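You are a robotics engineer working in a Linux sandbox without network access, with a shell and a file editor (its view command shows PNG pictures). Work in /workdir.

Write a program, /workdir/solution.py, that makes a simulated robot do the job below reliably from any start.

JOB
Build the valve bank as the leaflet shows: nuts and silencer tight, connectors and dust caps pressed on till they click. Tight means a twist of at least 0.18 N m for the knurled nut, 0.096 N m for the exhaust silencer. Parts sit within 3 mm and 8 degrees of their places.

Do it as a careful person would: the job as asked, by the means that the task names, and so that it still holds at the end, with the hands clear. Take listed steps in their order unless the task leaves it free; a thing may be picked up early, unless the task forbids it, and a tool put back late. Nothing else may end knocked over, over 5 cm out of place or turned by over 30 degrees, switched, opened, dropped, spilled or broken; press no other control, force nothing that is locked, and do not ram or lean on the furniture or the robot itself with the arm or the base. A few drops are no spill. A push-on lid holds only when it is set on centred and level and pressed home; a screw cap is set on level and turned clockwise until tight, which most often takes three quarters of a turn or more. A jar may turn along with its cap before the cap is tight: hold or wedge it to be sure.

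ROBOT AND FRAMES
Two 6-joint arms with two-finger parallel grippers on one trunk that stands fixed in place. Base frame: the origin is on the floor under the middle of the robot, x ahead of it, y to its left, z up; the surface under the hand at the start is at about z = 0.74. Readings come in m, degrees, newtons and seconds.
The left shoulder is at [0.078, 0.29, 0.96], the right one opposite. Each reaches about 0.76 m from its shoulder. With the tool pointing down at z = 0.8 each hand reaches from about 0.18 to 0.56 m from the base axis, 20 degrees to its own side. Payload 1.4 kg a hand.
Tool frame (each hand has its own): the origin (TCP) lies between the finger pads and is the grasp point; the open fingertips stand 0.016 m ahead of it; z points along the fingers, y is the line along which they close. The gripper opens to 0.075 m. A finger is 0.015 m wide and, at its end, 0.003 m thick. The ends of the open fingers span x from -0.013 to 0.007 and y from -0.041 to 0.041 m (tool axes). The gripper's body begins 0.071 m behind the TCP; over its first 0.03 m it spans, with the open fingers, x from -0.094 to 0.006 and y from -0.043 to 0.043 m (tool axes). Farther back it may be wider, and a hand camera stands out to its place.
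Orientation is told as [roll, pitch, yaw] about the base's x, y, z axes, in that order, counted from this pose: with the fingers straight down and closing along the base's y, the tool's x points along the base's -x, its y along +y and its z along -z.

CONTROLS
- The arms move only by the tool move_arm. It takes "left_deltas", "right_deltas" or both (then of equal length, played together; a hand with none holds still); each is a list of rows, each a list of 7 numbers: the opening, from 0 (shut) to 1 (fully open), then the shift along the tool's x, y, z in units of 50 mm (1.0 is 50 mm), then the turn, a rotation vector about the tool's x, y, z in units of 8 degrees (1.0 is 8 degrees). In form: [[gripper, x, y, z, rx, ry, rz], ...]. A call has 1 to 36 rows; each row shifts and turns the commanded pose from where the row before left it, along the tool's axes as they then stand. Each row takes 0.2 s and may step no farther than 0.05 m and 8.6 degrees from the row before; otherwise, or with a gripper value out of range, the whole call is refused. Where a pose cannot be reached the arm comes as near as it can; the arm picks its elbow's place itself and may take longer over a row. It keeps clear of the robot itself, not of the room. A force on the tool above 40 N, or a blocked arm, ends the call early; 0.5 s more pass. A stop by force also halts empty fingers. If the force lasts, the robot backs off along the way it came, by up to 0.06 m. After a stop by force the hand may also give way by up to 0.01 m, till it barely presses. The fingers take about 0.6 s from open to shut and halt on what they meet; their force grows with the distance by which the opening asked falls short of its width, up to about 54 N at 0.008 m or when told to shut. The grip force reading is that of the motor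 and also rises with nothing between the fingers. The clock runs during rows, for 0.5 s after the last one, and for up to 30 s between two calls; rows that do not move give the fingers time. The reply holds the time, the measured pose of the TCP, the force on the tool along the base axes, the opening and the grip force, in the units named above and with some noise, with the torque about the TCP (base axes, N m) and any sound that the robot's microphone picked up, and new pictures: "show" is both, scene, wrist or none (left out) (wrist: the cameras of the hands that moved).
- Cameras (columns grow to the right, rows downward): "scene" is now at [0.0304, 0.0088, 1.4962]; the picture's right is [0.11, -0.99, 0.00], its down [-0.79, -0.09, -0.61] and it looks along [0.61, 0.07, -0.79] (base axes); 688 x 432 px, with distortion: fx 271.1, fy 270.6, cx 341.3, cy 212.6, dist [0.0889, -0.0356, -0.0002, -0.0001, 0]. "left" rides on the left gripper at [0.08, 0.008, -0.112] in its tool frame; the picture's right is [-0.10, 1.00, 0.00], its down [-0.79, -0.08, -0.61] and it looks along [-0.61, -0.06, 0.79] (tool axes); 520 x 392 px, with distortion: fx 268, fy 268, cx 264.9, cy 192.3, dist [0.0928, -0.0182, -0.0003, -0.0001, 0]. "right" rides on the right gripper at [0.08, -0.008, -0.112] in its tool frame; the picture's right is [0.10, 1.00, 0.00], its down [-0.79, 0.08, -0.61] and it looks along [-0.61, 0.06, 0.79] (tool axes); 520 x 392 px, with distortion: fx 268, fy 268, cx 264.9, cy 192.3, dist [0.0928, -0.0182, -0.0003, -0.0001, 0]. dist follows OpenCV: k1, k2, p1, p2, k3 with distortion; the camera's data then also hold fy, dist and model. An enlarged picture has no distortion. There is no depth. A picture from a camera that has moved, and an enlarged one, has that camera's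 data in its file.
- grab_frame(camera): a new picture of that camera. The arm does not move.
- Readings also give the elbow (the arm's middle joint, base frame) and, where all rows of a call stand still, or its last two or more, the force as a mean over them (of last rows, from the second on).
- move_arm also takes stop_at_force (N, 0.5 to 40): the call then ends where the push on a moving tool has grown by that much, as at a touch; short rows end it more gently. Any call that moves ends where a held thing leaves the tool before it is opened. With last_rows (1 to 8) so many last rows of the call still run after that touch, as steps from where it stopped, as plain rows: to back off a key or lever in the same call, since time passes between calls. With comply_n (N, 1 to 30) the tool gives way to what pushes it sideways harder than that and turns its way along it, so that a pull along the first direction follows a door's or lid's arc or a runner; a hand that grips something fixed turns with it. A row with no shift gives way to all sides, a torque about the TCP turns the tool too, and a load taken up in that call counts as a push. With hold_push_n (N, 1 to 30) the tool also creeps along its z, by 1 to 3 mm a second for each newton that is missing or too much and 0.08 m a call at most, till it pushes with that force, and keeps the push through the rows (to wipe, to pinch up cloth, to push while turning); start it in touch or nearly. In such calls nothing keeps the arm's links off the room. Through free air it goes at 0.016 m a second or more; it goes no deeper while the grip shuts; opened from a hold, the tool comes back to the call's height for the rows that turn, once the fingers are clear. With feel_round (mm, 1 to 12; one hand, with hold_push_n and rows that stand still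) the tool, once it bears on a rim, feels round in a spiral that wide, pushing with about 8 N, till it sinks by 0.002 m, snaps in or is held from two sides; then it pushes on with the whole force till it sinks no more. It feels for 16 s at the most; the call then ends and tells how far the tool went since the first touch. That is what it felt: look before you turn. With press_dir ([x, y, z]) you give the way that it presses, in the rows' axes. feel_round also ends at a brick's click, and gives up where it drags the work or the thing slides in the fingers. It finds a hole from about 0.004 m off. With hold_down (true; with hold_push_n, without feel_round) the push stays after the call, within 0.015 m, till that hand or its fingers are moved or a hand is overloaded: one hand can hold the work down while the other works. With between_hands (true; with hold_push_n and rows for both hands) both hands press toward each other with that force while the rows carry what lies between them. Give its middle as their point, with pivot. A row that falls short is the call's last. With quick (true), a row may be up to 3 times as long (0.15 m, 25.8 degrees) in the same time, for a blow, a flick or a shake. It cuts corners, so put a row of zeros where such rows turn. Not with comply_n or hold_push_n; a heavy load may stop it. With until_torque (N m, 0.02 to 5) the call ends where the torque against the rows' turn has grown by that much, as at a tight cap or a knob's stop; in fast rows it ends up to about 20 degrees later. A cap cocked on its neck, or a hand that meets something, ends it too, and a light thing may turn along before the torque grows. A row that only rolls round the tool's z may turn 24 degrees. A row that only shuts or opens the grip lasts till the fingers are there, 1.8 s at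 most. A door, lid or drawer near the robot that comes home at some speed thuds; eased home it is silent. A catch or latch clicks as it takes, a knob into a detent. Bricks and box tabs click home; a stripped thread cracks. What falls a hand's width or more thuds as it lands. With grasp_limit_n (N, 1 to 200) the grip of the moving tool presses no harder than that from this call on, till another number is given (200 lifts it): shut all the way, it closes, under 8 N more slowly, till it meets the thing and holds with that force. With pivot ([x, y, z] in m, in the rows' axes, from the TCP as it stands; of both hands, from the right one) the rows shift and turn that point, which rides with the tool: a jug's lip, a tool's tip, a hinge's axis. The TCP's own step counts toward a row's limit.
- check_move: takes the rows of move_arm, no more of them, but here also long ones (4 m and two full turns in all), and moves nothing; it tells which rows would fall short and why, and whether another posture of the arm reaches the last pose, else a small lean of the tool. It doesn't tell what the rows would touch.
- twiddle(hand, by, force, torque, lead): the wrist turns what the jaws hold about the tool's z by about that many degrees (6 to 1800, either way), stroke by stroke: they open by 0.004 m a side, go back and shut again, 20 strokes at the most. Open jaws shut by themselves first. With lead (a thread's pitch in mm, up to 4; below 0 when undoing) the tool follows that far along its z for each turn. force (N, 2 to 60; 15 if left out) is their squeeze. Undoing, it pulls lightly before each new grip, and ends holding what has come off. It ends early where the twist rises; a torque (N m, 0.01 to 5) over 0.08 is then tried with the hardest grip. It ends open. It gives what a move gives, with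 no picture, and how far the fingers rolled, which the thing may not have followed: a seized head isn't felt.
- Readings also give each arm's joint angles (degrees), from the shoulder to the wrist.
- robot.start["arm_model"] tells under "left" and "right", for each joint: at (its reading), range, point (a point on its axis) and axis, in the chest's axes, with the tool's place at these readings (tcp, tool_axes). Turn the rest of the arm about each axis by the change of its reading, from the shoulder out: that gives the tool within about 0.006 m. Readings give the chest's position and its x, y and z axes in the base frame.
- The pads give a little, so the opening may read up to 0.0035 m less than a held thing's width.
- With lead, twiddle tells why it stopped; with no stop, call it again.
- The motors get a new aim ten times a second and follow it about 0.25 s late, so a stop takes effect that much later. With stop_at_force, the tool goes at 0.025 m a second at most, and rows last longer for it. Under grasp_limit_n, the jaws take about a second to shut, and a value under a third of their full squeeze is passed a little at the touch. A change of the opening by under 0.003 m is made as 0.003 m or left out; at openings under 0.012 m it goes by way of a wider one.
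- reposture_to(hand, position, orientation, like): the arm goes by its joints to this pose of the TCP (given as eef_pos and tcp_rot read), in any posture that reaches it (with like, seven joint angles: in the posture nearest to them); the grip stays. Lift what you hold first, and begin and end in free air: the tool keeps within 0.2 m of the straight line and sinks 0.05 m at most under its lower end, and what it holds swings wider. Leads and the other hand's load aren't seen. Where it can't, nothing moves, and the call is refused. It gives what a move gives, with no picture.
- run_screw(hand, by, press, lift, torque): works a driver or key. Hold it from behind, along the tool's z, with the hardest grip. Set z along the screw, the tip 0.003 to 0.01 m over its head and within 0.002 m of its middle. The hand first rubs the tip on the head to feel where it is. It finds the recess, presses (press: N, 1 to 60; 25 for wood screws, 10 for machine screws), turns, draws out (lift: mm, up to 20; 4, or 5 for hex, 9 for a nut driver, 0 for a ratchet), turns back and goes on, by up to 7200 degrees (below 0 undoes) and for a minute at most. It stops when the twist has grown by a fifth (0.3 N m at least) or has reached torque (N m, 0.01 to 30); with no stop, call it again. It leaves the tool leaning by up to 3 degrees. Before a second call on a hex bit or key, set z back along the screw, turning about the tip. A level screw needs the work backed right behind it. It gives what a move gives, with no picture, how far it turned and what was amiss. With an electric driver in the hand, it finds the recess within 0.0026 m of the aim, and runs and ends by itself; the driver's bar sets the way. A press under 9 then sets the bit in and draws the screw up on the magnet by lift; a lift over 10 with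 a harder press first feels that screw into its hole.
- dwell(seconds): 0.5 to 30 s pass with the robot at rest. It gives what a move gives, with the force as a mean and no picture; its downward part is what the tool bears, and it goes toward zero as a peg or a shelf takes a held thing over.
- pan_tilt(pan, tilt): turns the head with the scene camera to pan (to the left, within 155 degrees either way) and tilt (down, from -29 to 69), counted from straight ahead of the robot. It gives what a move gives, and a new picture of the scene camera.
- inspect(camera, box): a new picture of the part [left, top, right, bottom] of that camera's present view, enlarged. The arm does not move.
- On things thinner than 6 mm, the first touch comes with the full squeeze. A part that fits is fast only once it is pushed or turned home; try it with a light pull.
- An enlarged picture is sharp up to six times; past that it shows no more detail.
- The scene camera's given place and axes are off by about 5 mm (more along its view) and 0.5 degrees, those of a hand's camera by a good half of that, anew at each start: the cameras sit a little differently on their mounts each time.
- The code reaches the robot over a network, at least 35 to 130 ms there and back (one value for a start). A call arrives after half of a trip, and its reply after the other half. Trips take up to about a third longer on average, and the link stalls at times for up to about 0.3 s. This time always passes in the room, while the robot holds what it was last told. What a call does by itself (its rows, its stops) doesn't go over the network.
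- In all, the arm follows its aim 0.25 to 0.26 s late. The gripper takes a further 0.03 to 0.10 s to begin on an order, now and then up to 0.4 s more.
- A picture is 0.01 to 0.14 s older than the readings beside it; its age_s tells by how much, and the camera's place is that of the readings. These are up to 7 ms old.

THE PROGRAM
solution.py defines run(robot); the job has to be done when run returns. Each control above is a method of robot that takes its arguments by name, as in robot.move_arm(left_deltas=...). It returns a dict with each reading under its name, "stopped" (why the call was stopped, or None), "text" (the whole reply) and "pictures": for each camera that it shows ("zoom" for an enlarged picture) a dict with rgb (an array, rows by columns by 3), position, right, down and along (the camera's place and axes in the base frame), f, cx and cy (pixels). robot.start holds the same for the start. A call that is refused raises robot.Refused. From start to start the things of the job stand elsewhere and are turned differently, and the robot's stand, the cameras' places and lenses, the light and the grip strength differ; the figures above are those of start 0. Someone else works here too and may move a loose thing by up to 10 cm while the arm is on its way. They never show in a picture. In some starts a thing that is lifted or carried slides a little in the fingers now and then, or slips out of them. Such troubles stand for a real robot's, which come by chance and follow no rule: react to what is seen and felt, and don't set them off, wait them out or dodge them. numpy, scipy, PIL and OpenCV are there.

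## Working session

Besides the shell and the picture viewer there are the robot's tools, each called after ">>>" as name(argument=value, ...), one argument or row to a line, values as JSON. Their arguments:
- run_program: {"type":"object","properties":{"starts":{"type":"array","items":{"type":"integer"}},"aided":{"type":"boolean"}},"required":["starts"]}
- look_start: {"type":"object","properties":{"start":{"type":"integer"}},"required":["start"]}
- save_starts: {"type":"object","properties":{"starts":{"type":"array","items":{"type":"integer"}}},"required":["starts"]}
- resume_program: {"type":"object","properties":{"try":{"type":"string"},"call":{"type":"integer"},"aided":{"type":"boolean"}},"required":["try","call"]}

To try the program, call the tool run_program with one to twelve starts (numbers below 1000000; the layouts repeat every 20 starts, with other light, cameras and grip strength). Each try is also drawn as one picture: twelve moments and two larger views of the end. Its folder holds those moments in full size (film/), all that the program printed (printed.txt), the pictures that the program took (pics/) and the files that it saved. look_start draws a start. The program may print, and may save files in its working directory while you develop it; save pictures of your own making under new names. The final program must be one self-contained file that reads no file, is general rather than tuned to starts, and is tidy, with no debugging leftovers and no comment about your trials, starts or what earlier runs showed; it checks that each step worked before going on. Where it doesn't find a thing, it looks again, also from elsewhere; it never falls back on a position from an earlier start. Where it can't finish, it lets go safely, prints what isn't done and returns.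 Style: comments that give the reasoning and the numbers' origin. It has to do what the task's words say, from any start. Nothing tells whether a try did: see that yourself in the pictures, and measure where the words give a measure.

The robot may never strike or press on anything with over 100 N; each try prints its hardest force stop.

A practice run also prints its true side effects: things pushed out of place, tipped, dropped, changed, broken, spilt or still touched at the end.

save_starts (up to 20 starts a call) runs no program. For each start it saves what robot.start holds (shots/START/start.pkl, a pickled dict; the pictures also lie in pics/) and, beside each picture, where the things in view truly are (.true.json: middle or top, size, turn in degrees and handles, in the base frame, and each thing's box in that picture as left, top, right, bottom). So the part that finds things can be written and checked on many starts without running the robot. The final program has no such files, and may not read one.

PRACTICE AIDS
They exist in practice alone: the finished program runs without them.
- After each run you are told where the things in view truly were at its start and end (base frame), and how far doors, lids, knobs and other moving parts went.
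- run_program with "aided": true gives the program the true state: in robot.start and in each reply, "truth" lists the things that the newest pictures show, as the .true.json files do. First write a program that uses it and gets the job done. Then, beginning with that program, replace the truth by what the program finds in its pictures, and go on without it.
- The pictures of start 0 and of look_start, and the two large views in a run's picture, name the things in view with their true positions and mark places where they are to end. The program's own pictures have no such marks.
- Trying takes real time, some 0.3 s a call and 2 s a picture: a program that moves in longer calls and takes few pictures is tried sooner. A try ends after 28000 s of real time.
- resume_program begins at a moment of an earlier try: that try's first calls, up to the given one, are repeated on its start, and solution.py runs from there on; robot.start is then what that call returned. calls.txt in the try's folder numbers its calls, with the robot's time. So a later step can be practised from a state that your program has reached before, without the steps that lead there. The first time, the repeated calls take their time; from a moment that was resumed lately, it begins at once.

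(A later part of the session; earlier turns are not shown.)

```bash
cd /workdir; wc -l src/*; ls runs | tail -5
```

```text
    22 src/00_head.py
    84 src/10_geom.py
   131 src/20_shape.py
   103 src/30_models.py
   218 src/40_fit.py
   278 src/45_find.py
   341 src/50_hand.py
   173 src/55_plan.py
   663 src/60_job.py
  2013 total
027_start127
027_start128
027_start129
028_start2
029_start2
```

```bash
cd /workdir; cat src/60_job.py
```

```text
# ---------------------------------------------------------------- the job

class Step:
    """One part to be fitted. Heights are those of the part over its seat."""

    def __init__(self, name, kind, seat, gates, inside, let_go=0.0, torque=None, click=False, on=None):
        self.name, self.kind = name, kind
        self.seat = seat                # in the frame of the bank, or of the base's part
        self.base = None
        self.gates = gates              # where it meets an edge on its way down, the highest first
        self.inside = inside            # below this it has passed them all
        self.let_go = let_go
        self.torque, self.click = torque, click
        self.liked_yaw = 30 if torque else 0    # of the hand at the seat: a screw needs room to turn clockwise
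        self.on = on                    # the step that has to be done first
        self.hand = None                # the hand that has taken its part
        self.ways = []                  # the (hand, tilt) of each try
        self.engaged = False            # the part is past its gates
        self.snug = False               # its thread has begun to resist
        self.twist = 0.0                # the torque that it took last
        self.fast = not (torque or click)       # tight, clicked or in need of neither
        self.at = None                  # its pose in the room, once it is fitted


def leaflet():
    """The steps in the leaflet's order, each row from the left."""
    def row(name, kinds, x, z, gates, inside, below=(None,) * 3, **more):
        return [Step(f"{side} {name}", kind, pose((x, y, z)), gates, inside, on=on, **more)
                for side, y, kind, on in zip(("left", "middle", "right"), STATIONS, kinds, below)]

    shoulder = 58.7         # where the tube widens under its thread
    # The torques are those asked for, 0.096 and 0.18 N m, and 0.16 for the reading's friction.
    silencer = Step("silencer", SILENCER, pose((*EXHAUST, 0)), [8], 6.0, torque=0.26)
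    caps = row("dust cap", [CAP] * 3, NIPPLE_X, 5, [NIPPLE_TOP - 5], 4.5, click=True)
    # The spacer slides the last 12 mm by itself: lower down, the coil's guide pins are in the fingers' way.
    spacers = row("spacer", [SPACER] * 3, 0, 0, [TUBE_TOP, shoulder], 14, let_go=12)
    coils = row("coil", COILS, 0, 9, [TUBE_TOP - 9, shoulder - 9], 2.0, spacers)
    rings = row("seal ring", [RING] * 3, 0, 51, [TUBE_TOP - 51, shoulder - 51], 2.0, coils)
    nuts = row("nut", [NUT] * 3, 0, 59, [TUBE_TOP - 59], 9.0, rings, torque=0.34)
    connectors = row("connector", [CONNECTOR] * 3, 0, 0, [6.5], 3.5, nuts, click=True)
    for connector, base in zip(connectors, coils):      # a coil has some play between its pins
        connector.base, connector.seat = base, pose((PLUG_X, 0, PLUG_Z))
    return [silencer, *caps, *spacers, *coils, *rings, *nuts, *connectors]


class Job:
    TRIES = 8

    def __init__(self, robot):
        self.robot = robot
        self.hands = [Hand(robot, side) for side in ("left", "right")]
        self.steps = leaflet()
        self.head = self.bank = None
        self.loose = []                 # the parts on the bench
        self.surveyed = False           # whether that list can be trusted
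        self.acquainted = set()
        self.taken = []                 # the parts as they stood when they were picked up
        self.tried = []                 # the tool's axes in regrasps that have failed
        self.head_poses = itertools.cycle(Head.POSES)

    # ---- knowing the room

    def survey(self):
        self.park(*self.hands)
        if self.bank is None:
            self.head = Head(self.robot, *next(self.head_poses))
            self.bank = self.head.find_bank()
            if self.bank is None:
                raise Mishap("the manifold is not in sight")
        wanted = [kind for kind in KINDS if any(step.kind is kind and step.at is None for step in self.steps)]
        before, self.loose = self.loose, self.head.survey(wanted + [HOLDER], self.built(), self.bank)
        for part in self.loose if self.acquainted else ():
            part.strayed = not any(np.linalg.norm((old.at - part.at)[:2, 3]) < 5 and not old.strayed for old in before)
        self.surveyed = True
        log("survey p%d" % self.robot.pics, self.bank[:3, 3], len(self.loose), *["%s %s %.0f;" % (p.kind.name, p.at[:2, 3].round(), yaw_of(p.at)) for p in self.loose if p.strayed or not before])  #D

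    @staticmethod
    def park(*hands):
        for hand in hands:
            if not hand.parked:
                hand.move(*flight(hand, hand.home), step=45)

    def built(self, without=None):
        """The bank with what has been fitted to it."""
        shape = bank_shape(1.5)
        for done in self.steps:
            if done.at is not None and done is not without:
                shape.add(done.kind.rough, inverse(self.bank) @ done.at)
        return shape

    def obstacles(self, without=None):
        """Points on the edges of everything that a hand must not meet."""
        things = [(self.built(), self.bank)] + [(part.kind.rough, part.at) for part in self.loose if part is not without]
        eye = np.array([-500.0, 0, 500])
        return np.vstack([carry(at, points) for shape, at in things for points in (shape.edges(eye)[0], shape.corners)])

    def look_at_bank(self, hand, others=()):
        """Correct the hand's pose by a picture of the bank; others are things that may hide it."""
        before = hand.tool  #D
        seen = hand.sight(hand.picture(), self.built(), self.bank, others=others, least=0.42)
        log("  bank p%d" % self.robot.pics, seen is not None, round(hand.last_fit.share, 2), hand.last_fit.count, g6(gap(before, hand.tool)))  #D
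        return seen is not None

    def acquaint(self, hand):
        """Before a hand first works, learn how its camera sits and how far its readings are off."""
        side = np.sign(hand.chain.points[0, 1])
        # Place, yaw and tilt: unlike postures over the bench, in which the joints' errors can be told apart.
        views = [((430, 130 * side, 930), -25 * side, 10), ((470, 0, 900), -35 * side, 30),
                 ((470, 60 * side, 890), 15 * side, 15)]
        hand.opening = FULL_OPENING
        sightings = 0
        for number, (place, yaw, tilt) in enumerate(views):
            hand.move(pose(place, hand_rot(yaw, tilt)), step=45)
            if number == 0:
                hand.calibrate()
                log("calibrate", hand.side, g6(gap(inverse(hand.nominal_mount), inverse(hand.mount))))  #D
            sightings += self.look_at_bank(hand)
        if sightings < 2:
            raise Mishap(f"the {hand.side} hand's camera doesn't find the manifold")
        own = [part for part in self.loose if part.at[1, 3] * side > 0 and not part.strayed]
        if own:
            board = pose((*np.mean([part.at[:2, 3] for part in own], axis=0), MAT_Z))
            shape = Shape()
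            for part in own:
                shape.add(part.kind.rough, inverse(board) @ part.at)
            for yaw, tilt in ((-15 * side, 10), (20 * side, 30)):
                hand.move(pose(board[:3, 3] + (-25, 0, 150), hand_rot(yaw, tilt)), step=45)
                before = hand.tool  #D
                hand.sight(hand.picture(), shape, board, np.linalg.inv(spread((6, 6, 0.7), (0.2, 0.2, 0.7))), least=0.42)
                log("  board p%d" % self.robot.pics, round(hand.last_fit.share, 2), hand.last_fit.count, g6(gap(before, hand.tool)))  #D
        self.acquainted.add(hand.side)

    def call_up(self, hand):
        """Clear the way for a hand that is to work."""
        self.park(*[other for other in self.hands if other is not hand])
        if hand.side not in self.acquainted:
            self.acquaint(hand)

    # ---- choosing

    def seat_of(self, step):
        return (step.base.at if step.base else self.bank) @ step.seat

    def best_seat(self, hand, step, hold, obstacles):
        """The turn of the seat that is easiest to reach with this hold, as (cost, pose)."""
        above = raised(self.seat_of(step), step.let_go)
        cost, to = best_variant(hand, step.kind, above, hold, CLEAR_Z + 12 - above[2, 3], step.kind.width + 10,
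                                obstacles, step.liked_yaw)
        return cost, raised(to, -step.let_go)

    def choose(self, step, parts):
        """The easiest way to do a step, as (hand, part, tilt, the turn of the part's pose to grip it by), or None."""
        kind, best = step.kind, (math.inf,)
        for part in parts:
            obstacles = self.obstacles(without=part)
            for hand in self.hands:
                if part.at[1, 3] * np.sign(hand.chain.points[0, 1]) < -130:
                    continue
                for tilt in TILTS:
                    # Steep views are better, near parts go first, and what has failed gives way to something new.
                    cost = 0.15 * tilt + 0.01 * part.at[0, 3] + 3 * step.ways.count((hand, tilt))
                    hold = grasp(kind, tilt)
                    if cost < best[0]:
                        more, at = best_variant(hand, kind, part.at, hold, kind.height + 15, kind.width + 16,
                                                obstacles, heading(hand, part.at))
                        cost += more
                    if cost < best[0]:
                        cost += self.best_seat(hand, step, hold, obstacles)[0]
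                        best = min(best, (cost, hand, part, tilt, at), key=lambda entry: entry[0])
        if best[0] == math.inf:
            return None
        log("choose %.1f" % best[0], best[1].side, best[2].at[:2, 3].round(), "tilt", best[3], "yaw %.0f" % yaw_of(best[4]))  #D
        return best[1:]

    # ---- taking a part

    def look_at_part(self, hand, part, at, error, span):
        """The pose of a part that is within about error mm of at. Unless it has strayed, it stands level on its board."""
        kind, (drop, lean) = part.kind, (error, 3.0) if part.strayed else (0.5, 0.2)
        doubt = np.linalg.inv(spread((error, error, drop), (lean, lean, error if kind.period else 0.01), at[:3, :3]))
        picture = hand.picture(carry(at, kind.middle), span)
        near = [(other.kind.rough, other.at) for other in self.loose if other is not part and other.kind is not UNKNOWN]
        seen = hand.sight(picture, kind.shape, at, doubt, near if part.strayed else (), least=0.55)
        log("  part p%d" % self.robot.pics, round(hand.last_fit.share, 2), hand.last_fit.count, seen is not None and g6(gap(at, seen)))  #D
        if seen is None:
            raise Mishap(f"the {kind.name} is not where it was")
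        return seen

    def pick_up(self, hand, part, at, hold, width, opening):
        """Take a part with the tool at hold in the frame at. It may have been moved, so the hand looks as it comes down."""
        kind = part.kind
        hand.opening = opening
        over = carry(at, kind.rough.points)[:, 2].max() + 12 - carry(at @ hold, FINGERTIP)[2]
        hand.move(*flight(hand, raised(at @ hold, over)), step=40)
        hand.renew_aim()
        at = self.look_at_part(hand, part, at, 6, kind.width + 80)
        hand.move(raised(at @ hold, over), raised(at @ hold, 4), step=15)
        at = self.look_at_part(hand, part, at, 1.5, kind.width + 45)
        hand.move(at @ hold)
        self.take_hold(hand, kind, at, hold, 1.0, 0.9, width=width)
        self.loose.remove(part)
        self.taken.append(part)
        hand.rise(25)
        self.look_at_load(hand)

    def fetch(self, step):
        """Pick up a part for this step: one that stands in its place, as long as there is any."""
        if not self.surveyed:
            self.survey()
        kind = step.kind
        hand, part, tilt, at = (self.choose(step, [part for part in self.loose if part.kind is kind and not part.strayed])
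                                or self.retrieve(step))
        self.call_up(hand)
        step.ways.append((hand, tilt))
        self.pick_up(hand, part, at, grasp(kind, tilt), kind.width, kind.width + 16)
        step.hand = hand

    @staticmethod
    def take_hold(hand, kind, at, hold, level, height, width=None, squeeze=None):
        """Shut the fingers, which stand round a part, once they are within these mm of their place."""
        hand.settle(at @ hold, level, height)
        log("  settle", carry(at @ hold, FINGERTIP) - carry(hand.tool, FINGERTIP))  #D
        held = Part(kind, inverse(hand.tool) @ at)
        held.width = width or kind.width
        hand.grip(0, grasp_limit_n=squeeze or kind.squeeze)
        hand.load = held
        if not hand.holds():
            raise Mishap(f"the fingers have missed the {kind.name}")

    def look_at_load(self, hand):
        """Measure how the part lies in the fingers: it may have slid."""
        kind = hand.load.kind
        if not hand.holds():
            raise Mishap(f"the {kind.name} has left the fingers")
        guess = hand.mount @ hand.load.at
        picture = hand.picture(carry(hand.camera @ guess, kind.middle), kind.width + 45)
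        doubt = np.linalg.inv(spread(2, (4, 4, 4 if kind.period else 0.01), guess[:3, :3]))
        fit = search_shape(picture, kind.shape, guess, doubt, hand.blockers(load=False))
        if fit.share < 0.75:
            log("  LEANING?", round(fit.share, 2))  #D
            leaning = search_leaning(picture, kind.shape, guess, hand.blockers(load=False), not kind.period)
            fit = max(fit, leaning, key=Fit.merit)
        log("  load p%d" % self.robot.pics, round(fit.share, 2), fit.count, g6(gap(hand.camera @ guess, hand.camera @ fit.at)), "w %.1f" % hand.width)  #D
        if fit.merit() < 0.6:
            raise Mishap(f"the {kind.name} lies askew in the fingers")
        hand.load.at = inverse(hand.mount) @ fit.at

    # ---- parts that have strayed

    def set_down(self, hand):
        """Set the load on the free bench, as near to standing as can be, and return it as a strayed part."""
        load = hand.load
        cost, tool = best_set_down(hand, load, self.obstacles())
        if cost == math.inf:
            raise Mishap(f"there is no room to set the {load.kind.name} down")
        log("  set down %.1f lean %.0f" % (cost, lean_of(tool @ load.at)), tool[:3, 3], tool[:3, 2])  #D
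        hand.move(*flight(hand, raised(tool, 30)), step=30)
        self.look_at_bank(hand)
        hand.move(raised(tool, 6), step=10)
        hand.settle(raised(tool, 2), 2.0, 1.0, 4)
        hand.settle(raised(tool, -1), 2.0, 0.5, 3)
        log("  touch", gap(tool, hand.tool)[:3], hand.force)  #D
        part = Part(load.kind, hand.tool @ load.at, strayed=True)
        hand.let_go()
        hand.rise(load.kind.height + 15)
        self.loose.append(part)
        return part

    def examine(self, hand, kind, suspect):
        """Look with a hand's camera, from up to three sides, for a part of this kind where the suspect is.

        If it is found, it takes the suspect's place among the loose parts.
        """
        points = carry(suspect.at, suspect.kind.rough.points)
< truncated lines 275-388 >
...ht, push), self.offset(hand, seat), trim[:2], hand.force)  #D
            if z < step.inside:
                return True
            # Once it is on the tube or in the hole, these guide it.
            guided = z < step.gates[0] - 3
            trim[:2] = np.clip(trim[:2] - (0.2 if guided else 0.65) * np.array(aside), -10, 10)
            stalls = stalls + 1 if height < z - 4.4 and last - z < 0.3 else 0
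            push = min(push + 0.7, 2.1) if stalls else max(push - 0.7, 0.0)
            waits += 1
            if guided or waits > 4 or math.hypot(*aside) < 0.9 + 0.5 * max(0.0, z - step.gates[0] - 3):
                free = min([z - gate for gate in step.gates if gate < z + 2] + [z - step.let_go + 3])
                stride = float(np.clip(free - 4, 1.5, 12))
                height, waits = max(height - stride, z - 3.5 - stride), min(waits, 3)
            last = z
            aim = nudged(hand.reading_for(self.tool_for(hand, seat, height)), np.r_[trim, 0, 0, 0])
            aim = hand.leaning(aim, foot, push)
            hand.send(hand.between(hand.aim, aim, 5) + [aim])
            if stalls in (3, 5):
                hand.wiggle(stalls + 1)
            elif stalls > 6:
                break
        return False

    def press(self, hand, step):
        """Push straight down, harder and harder, till it clicks. Push fits take up to about 25 N."""
        hand.grip(0, grasp_limit_n=step.kind.squeeze * 1.7)
        try:
            for force in range(4, 34, 3):
                if hand.clicked:
                    break
                aim = hand.leaning(hand.read, hand.load.at[:3, 3], force)
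                hand.send(hand.between(hand.aim, aim, 8, 3) + [aim] * 2)
                log("    press", force, self.offset(hand, self.seat_of(step)), hand.force, hand.clicked, "w %.1f" % hand.width)  #D
        finally:
            step.fast |= hand.clicked

    # ---- checking

    def look_at_fitted(self, hand, step, at, heights=(0,)):
        """The pose of the step's part, looked for near these heights over at; None if it isn't on the seat's axis."""
        kind, reach = step.kind, max(heights)
        picture = hand.picture(carry(raised(at, reach / 2), kind.middle), kind.width + 50 + reach)
        back = inverse(hand.camera)
        doubt = np.linalg.inv(spread((1, 1, 2.5), (2, 2, 8 if kind.period else 0.01), back[:3, :3]))
        blockers = hand.blockers() + [(self.built(without=step), back @ self.bank, -0.3)]
        yaws = (0, 20, 40) if reach and kind is SILENCER else (0,)
        fits = [search_shape(picture, kind.shape, back @ spun(raised(at, height), yaw), doubt, blockers)
                for height in heights for yaw in yaws]
        if reach and max(map(Fit.merit, fits)) < 0.7:       # it may hang cocked on an edge
            leaning = [search_leaning(picture, kind.shape, back @ raised(at, gate), blockers, not kind.period)
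                       for gate in step.gates]
            fits += [fit for fit in leaning if fit.share > 0.68]    # so free a fit has to be a good one
        fit = max(fits, key=Fit.merit)
        # Only its size tells its distance, so it is slid along the line of sight onto the axis.
        seen = hand.camera @ fit.at
        sight = unit(carry(seen, kind.middle) - hand.camera[:3, 3])
        slide = (at - seen)[:2, 3] @ sight[:2] / (sight[:2] @ sight[:2])
        seen[:3, 3] += slide * sight * (lean_of(seen) < 5)
        rel = inverse(self.seat_of(step)) @ seen  #D
        log("  fitted p%d" % self.robot.pics, step.name, round(fit.share, 2), fit.count, rel[:3, 3], "slide %.1f lean %.1f yaw %.1f" % (slide, lean_of(seen), yaw_of(rel)))  #D
        on_axis = abs(slide) < 8 and np.linalg.norm((at - seen)[:2, 3]) < 3 + 0.3 * lean_of(seen)
        sunk = (seen - self.seat_of(step))[2, 3] < -3.5     # then it is the part under the seat that was matched
        return seen if fit.merit() > 0.55 and on_axis and not sunk else None

    def measure_again(self, hand, step):
        """A coil that its nut has pulled upright may also have turned a little between its pins."""
        seen = self.look_at_fitted(hand, step, step.at)
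        step.at = pose(step.at[:3, 3], yawed(yaw_of(step.at if seen is None else seen)))

    def accept(self, step, seen):
        """Mark the step done if its part is fast, and seen well within the 3 mm and 8 degrees allowed."""
        seat = self.seat_of(step)
        if seen is None or not step.fast or seen[2, 3] - seat[2, 3] > 2 or lean_of(seen) > 5:
            return False
        if step.kind.period == 360 and abs(wrapped(yaw_of(seen) - yaw_of(seat))) > 6:
            return False
        # Till its nut is tight, a coil leans back by a degree or two.
        step.at = pose(seat[:3, 3], seen[:3, :3] if step.kind in COILS else yawed(yaw_of(seen)))
        return True

    # ---- screwing

    def screw(self, hand, step):
        """Turn the held part clockwise, stroke by stroke, till it takes the step's torque."""
        kind, axis, obstacles = step.kind, pose(self.seat_of(step)[:3, 3]), self.obstacles()
        opening = kind.width + 14
        tilt, first, last = best_stroke(hand, kind, axis, opening, obstacles)
        log("  stroke", tilt, first, last)  #D
        hold = raised(grasp(kind, tilt), kind.height / 10 if kind is NUT else 0.5)
        height = self.offset(hand, axis)[2]
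        yaw = end = yaw_of(hand.tool @ hand.load.at)        # the first stroke is made as the part is held
        while end - 10 > last and strain(hand, self.tool_for(hand, spun(axis, end - 10), height), opening, obstacles) == 0:
            end -= 10
        idle, firm, in_vain = [], False, 0.0
        for stroke in range(45):
            end = self.stroke(hand, step, axis, yaw, yaw if step.snug and not firm else end, height, idle, firm)
            if step.fast:
                return
            height = max(height - kind.pitch * (yaw - end) / 360, 0.0)
            in_vain += (yaw - end) * (height < 0.8)
            if in_vain > 900 and not step.snug:         # 2.5 mm of thread
                self.take_off(hand, step)
            hand.let_go()
            hand.opening = opening
            firm = step.snug
            yaw = first - 30 * firm         # the last degrees are given from mid-stroke, where the wrist is surest
            way_back = np.linspace(end, yaw, 2 + int(abs(yaw - end) / 8))[1:]
            hand.move(*[spun(raised(axis, height), a) @ hold for a in way_back])
            if stroke % 4 == 0 or height < 2.5 or firm:
                hand.renew_aim()
                at = spun(raised(axis, height), end)
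                self.look_at_bank(hand, [(kind.rough, at)])
                seen = self.look_at_fitted(hand, step, at)
                if seen is None:
                    raise Mishap(f"the {kind.name} is not seen on its thread")
                height, end = seen[2, 3] - axis[2, 3], yaw_of(seen)
            least = max(yaw - 45, last + 15)        # the fingers go onto flats, with some way left to turn
            shift = least + (end - least) % kind.period - yaw if kind.period else 0
            yaw += shift
            at, end = spun(raised(axis, height), yaw), last
            if abs(shift) > 3:
                hand.move(at @ hold)
            self.take_hold(hand, kind, at, hold, *((1.0, 1.0) if firm else (1.5, 1.8)), squeeze=50 if firm else None)
        raise Mishap(f"the {kind.name} doesn't get tight")

    def take_off(self, hand, step):
        """Lift off a part that sits low but turns freely. A nut may have landed on its back, which looks like its top."""
        hand.rise(25)
        self.look_at_load(hand)
        step.engaged = False
        if step.kind is NUT:
            step.hand = None
            part = self.set_down(hand)
            part.at = NUT.overturned(part.at)
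            self.stand_up(hand, step, part)
        raise Mishap(f"the {step.kind.name} didn't take the thread")

    def stroke(self, hand, step, axis, yaw, end, height, idle, firm):
        """Turn the held part from yaw toward end, and return the yaw that is reached.

        The torque grows by 0.04 N m a degree once the part is home. The light grip of the long turns
        slips at about the torque that is wanted, and wanders off the part as it does. So such a stroke
        ends where the part is snug, and the rest is given with a new, firm grip, in small steps.
        """
        start, twist = yaw, 0.0
        while yaw > end + 1 and not step.fast and step.snug == firm:
            near = height < 1.2 + (step.kind is SILENCER)       # from this side the silencer looks 1 mm high
            way = min(yaw - end, 2.5 if firm and twist > 0.1 else 5 if firm else 15 if near else 180)
            z = self.offset(hand, axis)[2]
            yaws = np.linspace(yaw, yaw - way, 1 + math.ceil(way / 7.8))[1:]
            aims = [hand.reading_for(self.tool_for(hand, spun(axis, a), z)) for a in yaws]
            aims = [hand.leaning(aim, hand.load.at[:3, 3], 2.0, twist if twist > 0.1 else 0) for aim in aims]
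            hand.send(hand.between(hand.aim, aims[0], 10) + aims[1:] + aims[-1:])
            yaw -= way
            # The joints' own friction shows in the torque; it is what the free turns took.
            if height > 2.5 and not firm:
                idle.append(hand.twist(axis[:3, 3]))
            twist = hand.twist(axis[:3, 3]) - (np.median(idle) if idle else 0.08)
            log("     %.0f" % yaw, self.offset(hand, axis), "raw %.2f twist %.2f" % (hand.twist(axis[:3, 3]), twist), hand.force, "w %.1f" % hand.width, firm)  #D
            step.snug = twist > 0.13 or firm and start - yaw < 50
            step.fast, step.twist = firm and twist > step.torque, twist
        return yaw

    # ---- one step

    def look_at_seat(self, hand, step):
        """After a mishap: the pose of the part if it is on its tube, nipple or thread, at whatever height."""
        kind, obstacles = step.kind, self.obstacles()
        holds = [grasp(kind, tilt) for tilt in TILTS]
        views = sorted(((*self.best_seat(hand, step, hold, obstacles), hold) for hold in holds), key=lambda entry: entry[0])
        hand.opening = kind.width + 16
        for cost, seat, hold in views[:3 if step.engaged else 1]:       # one that was on is not given up at a glance
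            if cost == math.inf:
                break
            hand.move(*flight(hand, raised(seat @ hold, step.gates[0] + kind.height + 10)), step=30)
            self.look_at_bank(hand)
            seen = self.look_at_fitted(hand, step, seat, np.arange(0, step.gates[0] + 3, 5))
            if seen is not None:
                return seen
        return None

    def take_up(self, hand, step, seen):
        """Grip a part again that is on its seat's axis but not yet as it should be."""
        kind, obstacles = step.kind, self.obstacles()
        holds = [grasp(kind, tilt) for tilt in TILTS]
        options = [(*best_variant(hand, kind, seen, hold, kind.height + 10, kind.width + 14, obstacles, step.liked_yaw), hold)
                   for hold in holds]
        cost, at, hold = min(options, key=lambda entry: entry[0])
        if cost == math.inf:
            raise Mishap(f"the {kind.name} can't be gripped where it sits")
        hand.opening = kind.width + 14
        hand.move(raised(at @ hold, kind.height + 10), at @ hold, step=12)
        self.take_hold(hand, kind, at, hold, 1.2, 1.2)
        hand.clicked = False
        step.fast = not (step.torque or step.click)
        step.engaged = not step.fast and lean_of(seen) < 5 and (seen - self.seat_of(step))[2, 3] < step.inside
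        if not step.engaged:
            hand.rise(20)

    def fit(self, step):
        """One try at a step, from wherever an earlier try has left its part."""
        hand = step.hand
        if hand and not hand.load:
            seen = self.look_at_seat(hand, step)
            if self.accept(step, seen):
                return
            if seen is not None:
                self.take_up(hand, step, seen)
        if not (hand and hand.load):
            step.hand, step.engaged = None, False
            self.fetch(step)
        hand = step.hand
        if not step.engaged:
            self.set_on(hand, step)
        checkpoint(step.name.replace(" ", "_") + "_in", self.robot, self)  #D
        if step.torque:
            self.screw(hand, step)
        elif step.click:
            self.press(hand, step)
        seat = pose(self.seat_of(step)[:3, 3], yawed(yaw_of(hand.tool @ hand.load.at)))
        hand.let_go()
        hand.rise(22)
        self.look_at_bank(hand, [(step.kind.rough, seat)])
        if not self.accept(step, self.look_at_fitted(hand, step, seat)):
            raise Mishap(f"the {step.kind.name} " + ("is not seen in its place" if step.fast else "hasn't clicked"))
        if step.kind is NUT:
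            self.measure_again(hand, step.on.on)

    def get_clear(self, step, keep):
        """After a mishap: raise the hands. A part that is still in the air is kept or set down."""
        for hand in self.hands:
            if hand.parked:
                continue
            hand.relax()
            hand.grip(hand.opening)
            if hand.opening == 0 and (step.engaged or not hand.holds()):
                hand.let_go()
            if carry(hand.tool, FINGERTIP)[2] < CLEAR_Z + 20:
                hand.move(eased(hand, raised(hand.tool, 30), 2), step=8)
            hand.move(aloft(hand, hand.tool), step=15)
            hand.renew_aim()
            if hand.load and not (keep and hand is step.hand):
                step.hand = None
                self.set_down(hand)
        step.snug |= step.engaged
        self.surveyed &= any(hand.load for hand in self.hands)

    def do(self, step):
        """Try a step till it has worked; the last round only clears the hands away."""
        for attempt in range(self.TRIES + 1):
            try:
                if attempt:
                    self.get_clear(step, keep=attempt % 2 == 1 and attempt < self.TRIES)
                if attempt < self.TRIES:
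                    self.fit(step)
                return
            except (Mishap, self.robot.Refused) as mishap:
                print(f"{step.name}: {mishap}")
                log("MISHAP [%d]" % self.robot.n, step.name, mishap)  #D
                checkpoint("mishap%d" % self.robot.n, self.robot, self)  #D


def run(robot):
    job = Job(robot)
    for step in job.steps:
        if step.on is None or step.on.at is not None:
            job.do(step)
    for hand in job.hands:
        try:
            job.park(hand)
        except (Mishap, robot.Refused) as mishap:
            print(f"The {hand.side} hand is not back at its side: {mishap}")
    tight = [f"{step.name} {step.twist:.2f}" for step in job.steps if step.torque and step.fast]
    print("Tightened (N m): " + ", ".join(tight))
    undone = [step.name for step in job.steps if step.at is None]
    print("Not done: " + ", ".join(undone) if undone else "The valve bank is built.")
```

```bash
cd /workdir; sed -n 272,392p src/60_job.py
```

```text
        If it is found, it takes the suspect's place among the loose parts.
        """
        points = carry(suspect.at, suspect.kind.rough.points)
        spot = np.r_[points.mean(axis=0)[:2], BLOCK_Z if points[:, 2].min() > BLOCK_Z - 10 else MAT_Z - 3]
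        others = [part for part in self.loose if part is not suspect]
        obstacles = self.obstacles()
        hand.opening = FULL_OPENING
        for yaw in heading(hand, suspect.at) + np.array([0, 50, -50]):
            views = [pose(spot + 75 * UP, hand_rot(yaw, tilt)) for tilt in range(5, 50, 10)]
            views = [view for view in views if awkwardness(hand, view, 10, FULL_OPENING, obstacles) < 8]
            if not views:
                continue
            hand.move(*flight(hand, views[0]), step=40)
            picture = hand.picture(spot + kind.height / 3 * UP, 2.5 * kind.height + 70)
            back = inverse(hand.camera)
            blockers = [(part.kind.rough, back @ part.at, 3.0) for part in others
                        if part.kind is not UNKNOWN and np.linalg.norm(part.at[:3, 3] - spot) < 110]
            fit = identify(picture, kind, back, spot, hand.blockers() + [(self.built(), back @ self.bank, -1.0)] + blockers)
            seen = hand.camera @ fit.at
            log("  examine p%d" % self.robot.pics, kind.name, spot, round(fit.share, 2), fit.count, seen[:3, 3], "up", seen[2, :3], "yaw %.0f" % yaw_of(seen))  #D
            checkpoint("ex%d" % self.robot.pics, self.robot, (self, hand, kind, spot, others))  #D
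            if fit.share > 0.64 and fit.count > 120 and (kind not in COILS or coil_by_colour(picture, fit.at) is kind):
                if kind is NUT and seen[:3, 2] @ suspect.at[:3, 2] < 0:      # its two faces look alike
                    seen = kind.overturned(seen)
                middle = carry(seen, kind.middle)
                self.loose = [part for part in others
                              if part.kind is not UNKNOWN or np.linalg.norm(part.at[:3, 3] - middle) > 2 * kind.width]
                self.loose.append(Part(kind, seen, strayed=True))
                return self.loose[-1]
        return None

    def retrieve(self, step):
        """Find a part that has been dropped or moved, and stand it up. Returns as choose does."""
        kind = step.kind
        sources = [part for part in reversed(self.taken) if part.kind is kind][:2]
        suspects = [part for part in self.loose if part.kind in (kind, UNKNOWN)]
        suspects.sort(key=lambda part: (part.kind is UNKNOWN,
                                        min((np.linalg.norm((part.at - old.at)[:3, 3]) for old in sources), default=0)))
        for suspect in suspects[:4] + sources:      # what the head can't see lies, most likely, where it was lifted
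            hand = self.hands[0 if suspect.at[1, 3] > 0 else 1]
            self.call_up(hand)
            part = self.examine(hand, kind, suspect)
            if part:
                return self.stand_up(hand, step, part)
        raise Mishap(f"no {kind.name} is found")

    def stand_up(self, hand, step, part):
        """Regrasp a strayed part till it can be fetched. Returns as choose does."""
        kind = step.kind
        for _ in range(6):
            way = lean_of(part.at) < 12 and self.choose(step, [part])
            if way:
                return way
            cost, at, hold, width = best_regrasp(hand, part, self.obstacles(without=part), self.tried)
            if cost == math.inf:
                raise Mishap(f"the {kind.name} can't be gripped where it lies")
            log("  regrasp %.1f w %.0f" % (cost, width), "fingers", (at @ hold)[:3, 2])  #D
            self.tried.append((at @ hold)[:3, :3])
            self.pick_up(hand, part, at, hold, width, width + 10)
            self.tried.pop()
            part = self.examine(hand, kind, self.set_down(hand))
            if not part:
                raise Mishap(f"the {kind.name} has rolled away")
        raise Mishap(f"the {kind.name} won't stand up")

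    # ---- setting it on

    @staticmethod
    def tool_for(hand, seat, height):
        return raised(seat, height) @ inverse(hand.load.at)

    @staticmethod
    def offset(hand, seat):
        """Where the held part is from its seat, along the room's axes."""
        return (hand.tool @ hand.load.at)[:3, 3] - seat[:3, 3]

    def reachable_seat(self, hand, step):
        """The seat to take the held part to; a part that has slid too far for any is set down."""
        cost, seat = self.best_seat(hand, step, inverse(hand.load.at), self.obstacles())
        if cost == math.inf:
            step.hand = None
            self.set_down(hand)
            raise Mishap(f"the {step.kind.name} can't be set on as it lies in the fingers")
        return seat

    def set_on(self, hand, step):
        """Take the held part over its seat, look from there, and lower it past its gates."""
        seat = self.reachable_seat(hand, step)
        over = self.tool_for(hand, seat, max(step.gates[0] + 12, step.kind.stand + CLEAR_Z + 10 - seat[2, 3]))
        hand.move(*flight(hand, over), step=35)
        self.look_at_bank(hand)
        hand.clicked = False
        for _ in range(2):
            hand.move(self.tool_for(hand, seat, step.gates[0] + 10), step=20)
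            if not self.look_at_bank(hand):
                raise Mishap("the bank is not seen from over the seat")
            if step.base:
                self.measure_again(hand, step.base)
            self.look_at_load(hand)
            seat = self.reachable_seat(hand, step)
            if self.lower(hand, step, seat):
                step.engaged = True
                return
        raise Mishap(f"the {step.kind.name} doesn't go on")

    def lower(self, hand, step, seat):
        """Lower the part past its gates, steering it along the seat's axis. False if it stays caught.

        A load pulls the arm up to 6 mm aside, and the joints stick and slip; the trim takes that out.
        """
        foot = hand.load.at[:3, 3]
        trim, push, stalls, waits = np.zeros(3), 0.0, 0, 0
        last = self.offset(hand, seat)[2]
        height = last + gap(hand.read, hand.aim)[2]
        for _ in range(50):
            *aside, z = self.offset(hand, seat)
            log("    z%.1f push %.1f" % (height, push), self.offset(hand, seat), trim[:2], hand.force)  #D
            if z < step.inside:
                return True
            # Once it is on the tube or in the hole, these guide it.
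            guided = z < step.gates[0] - 3
```

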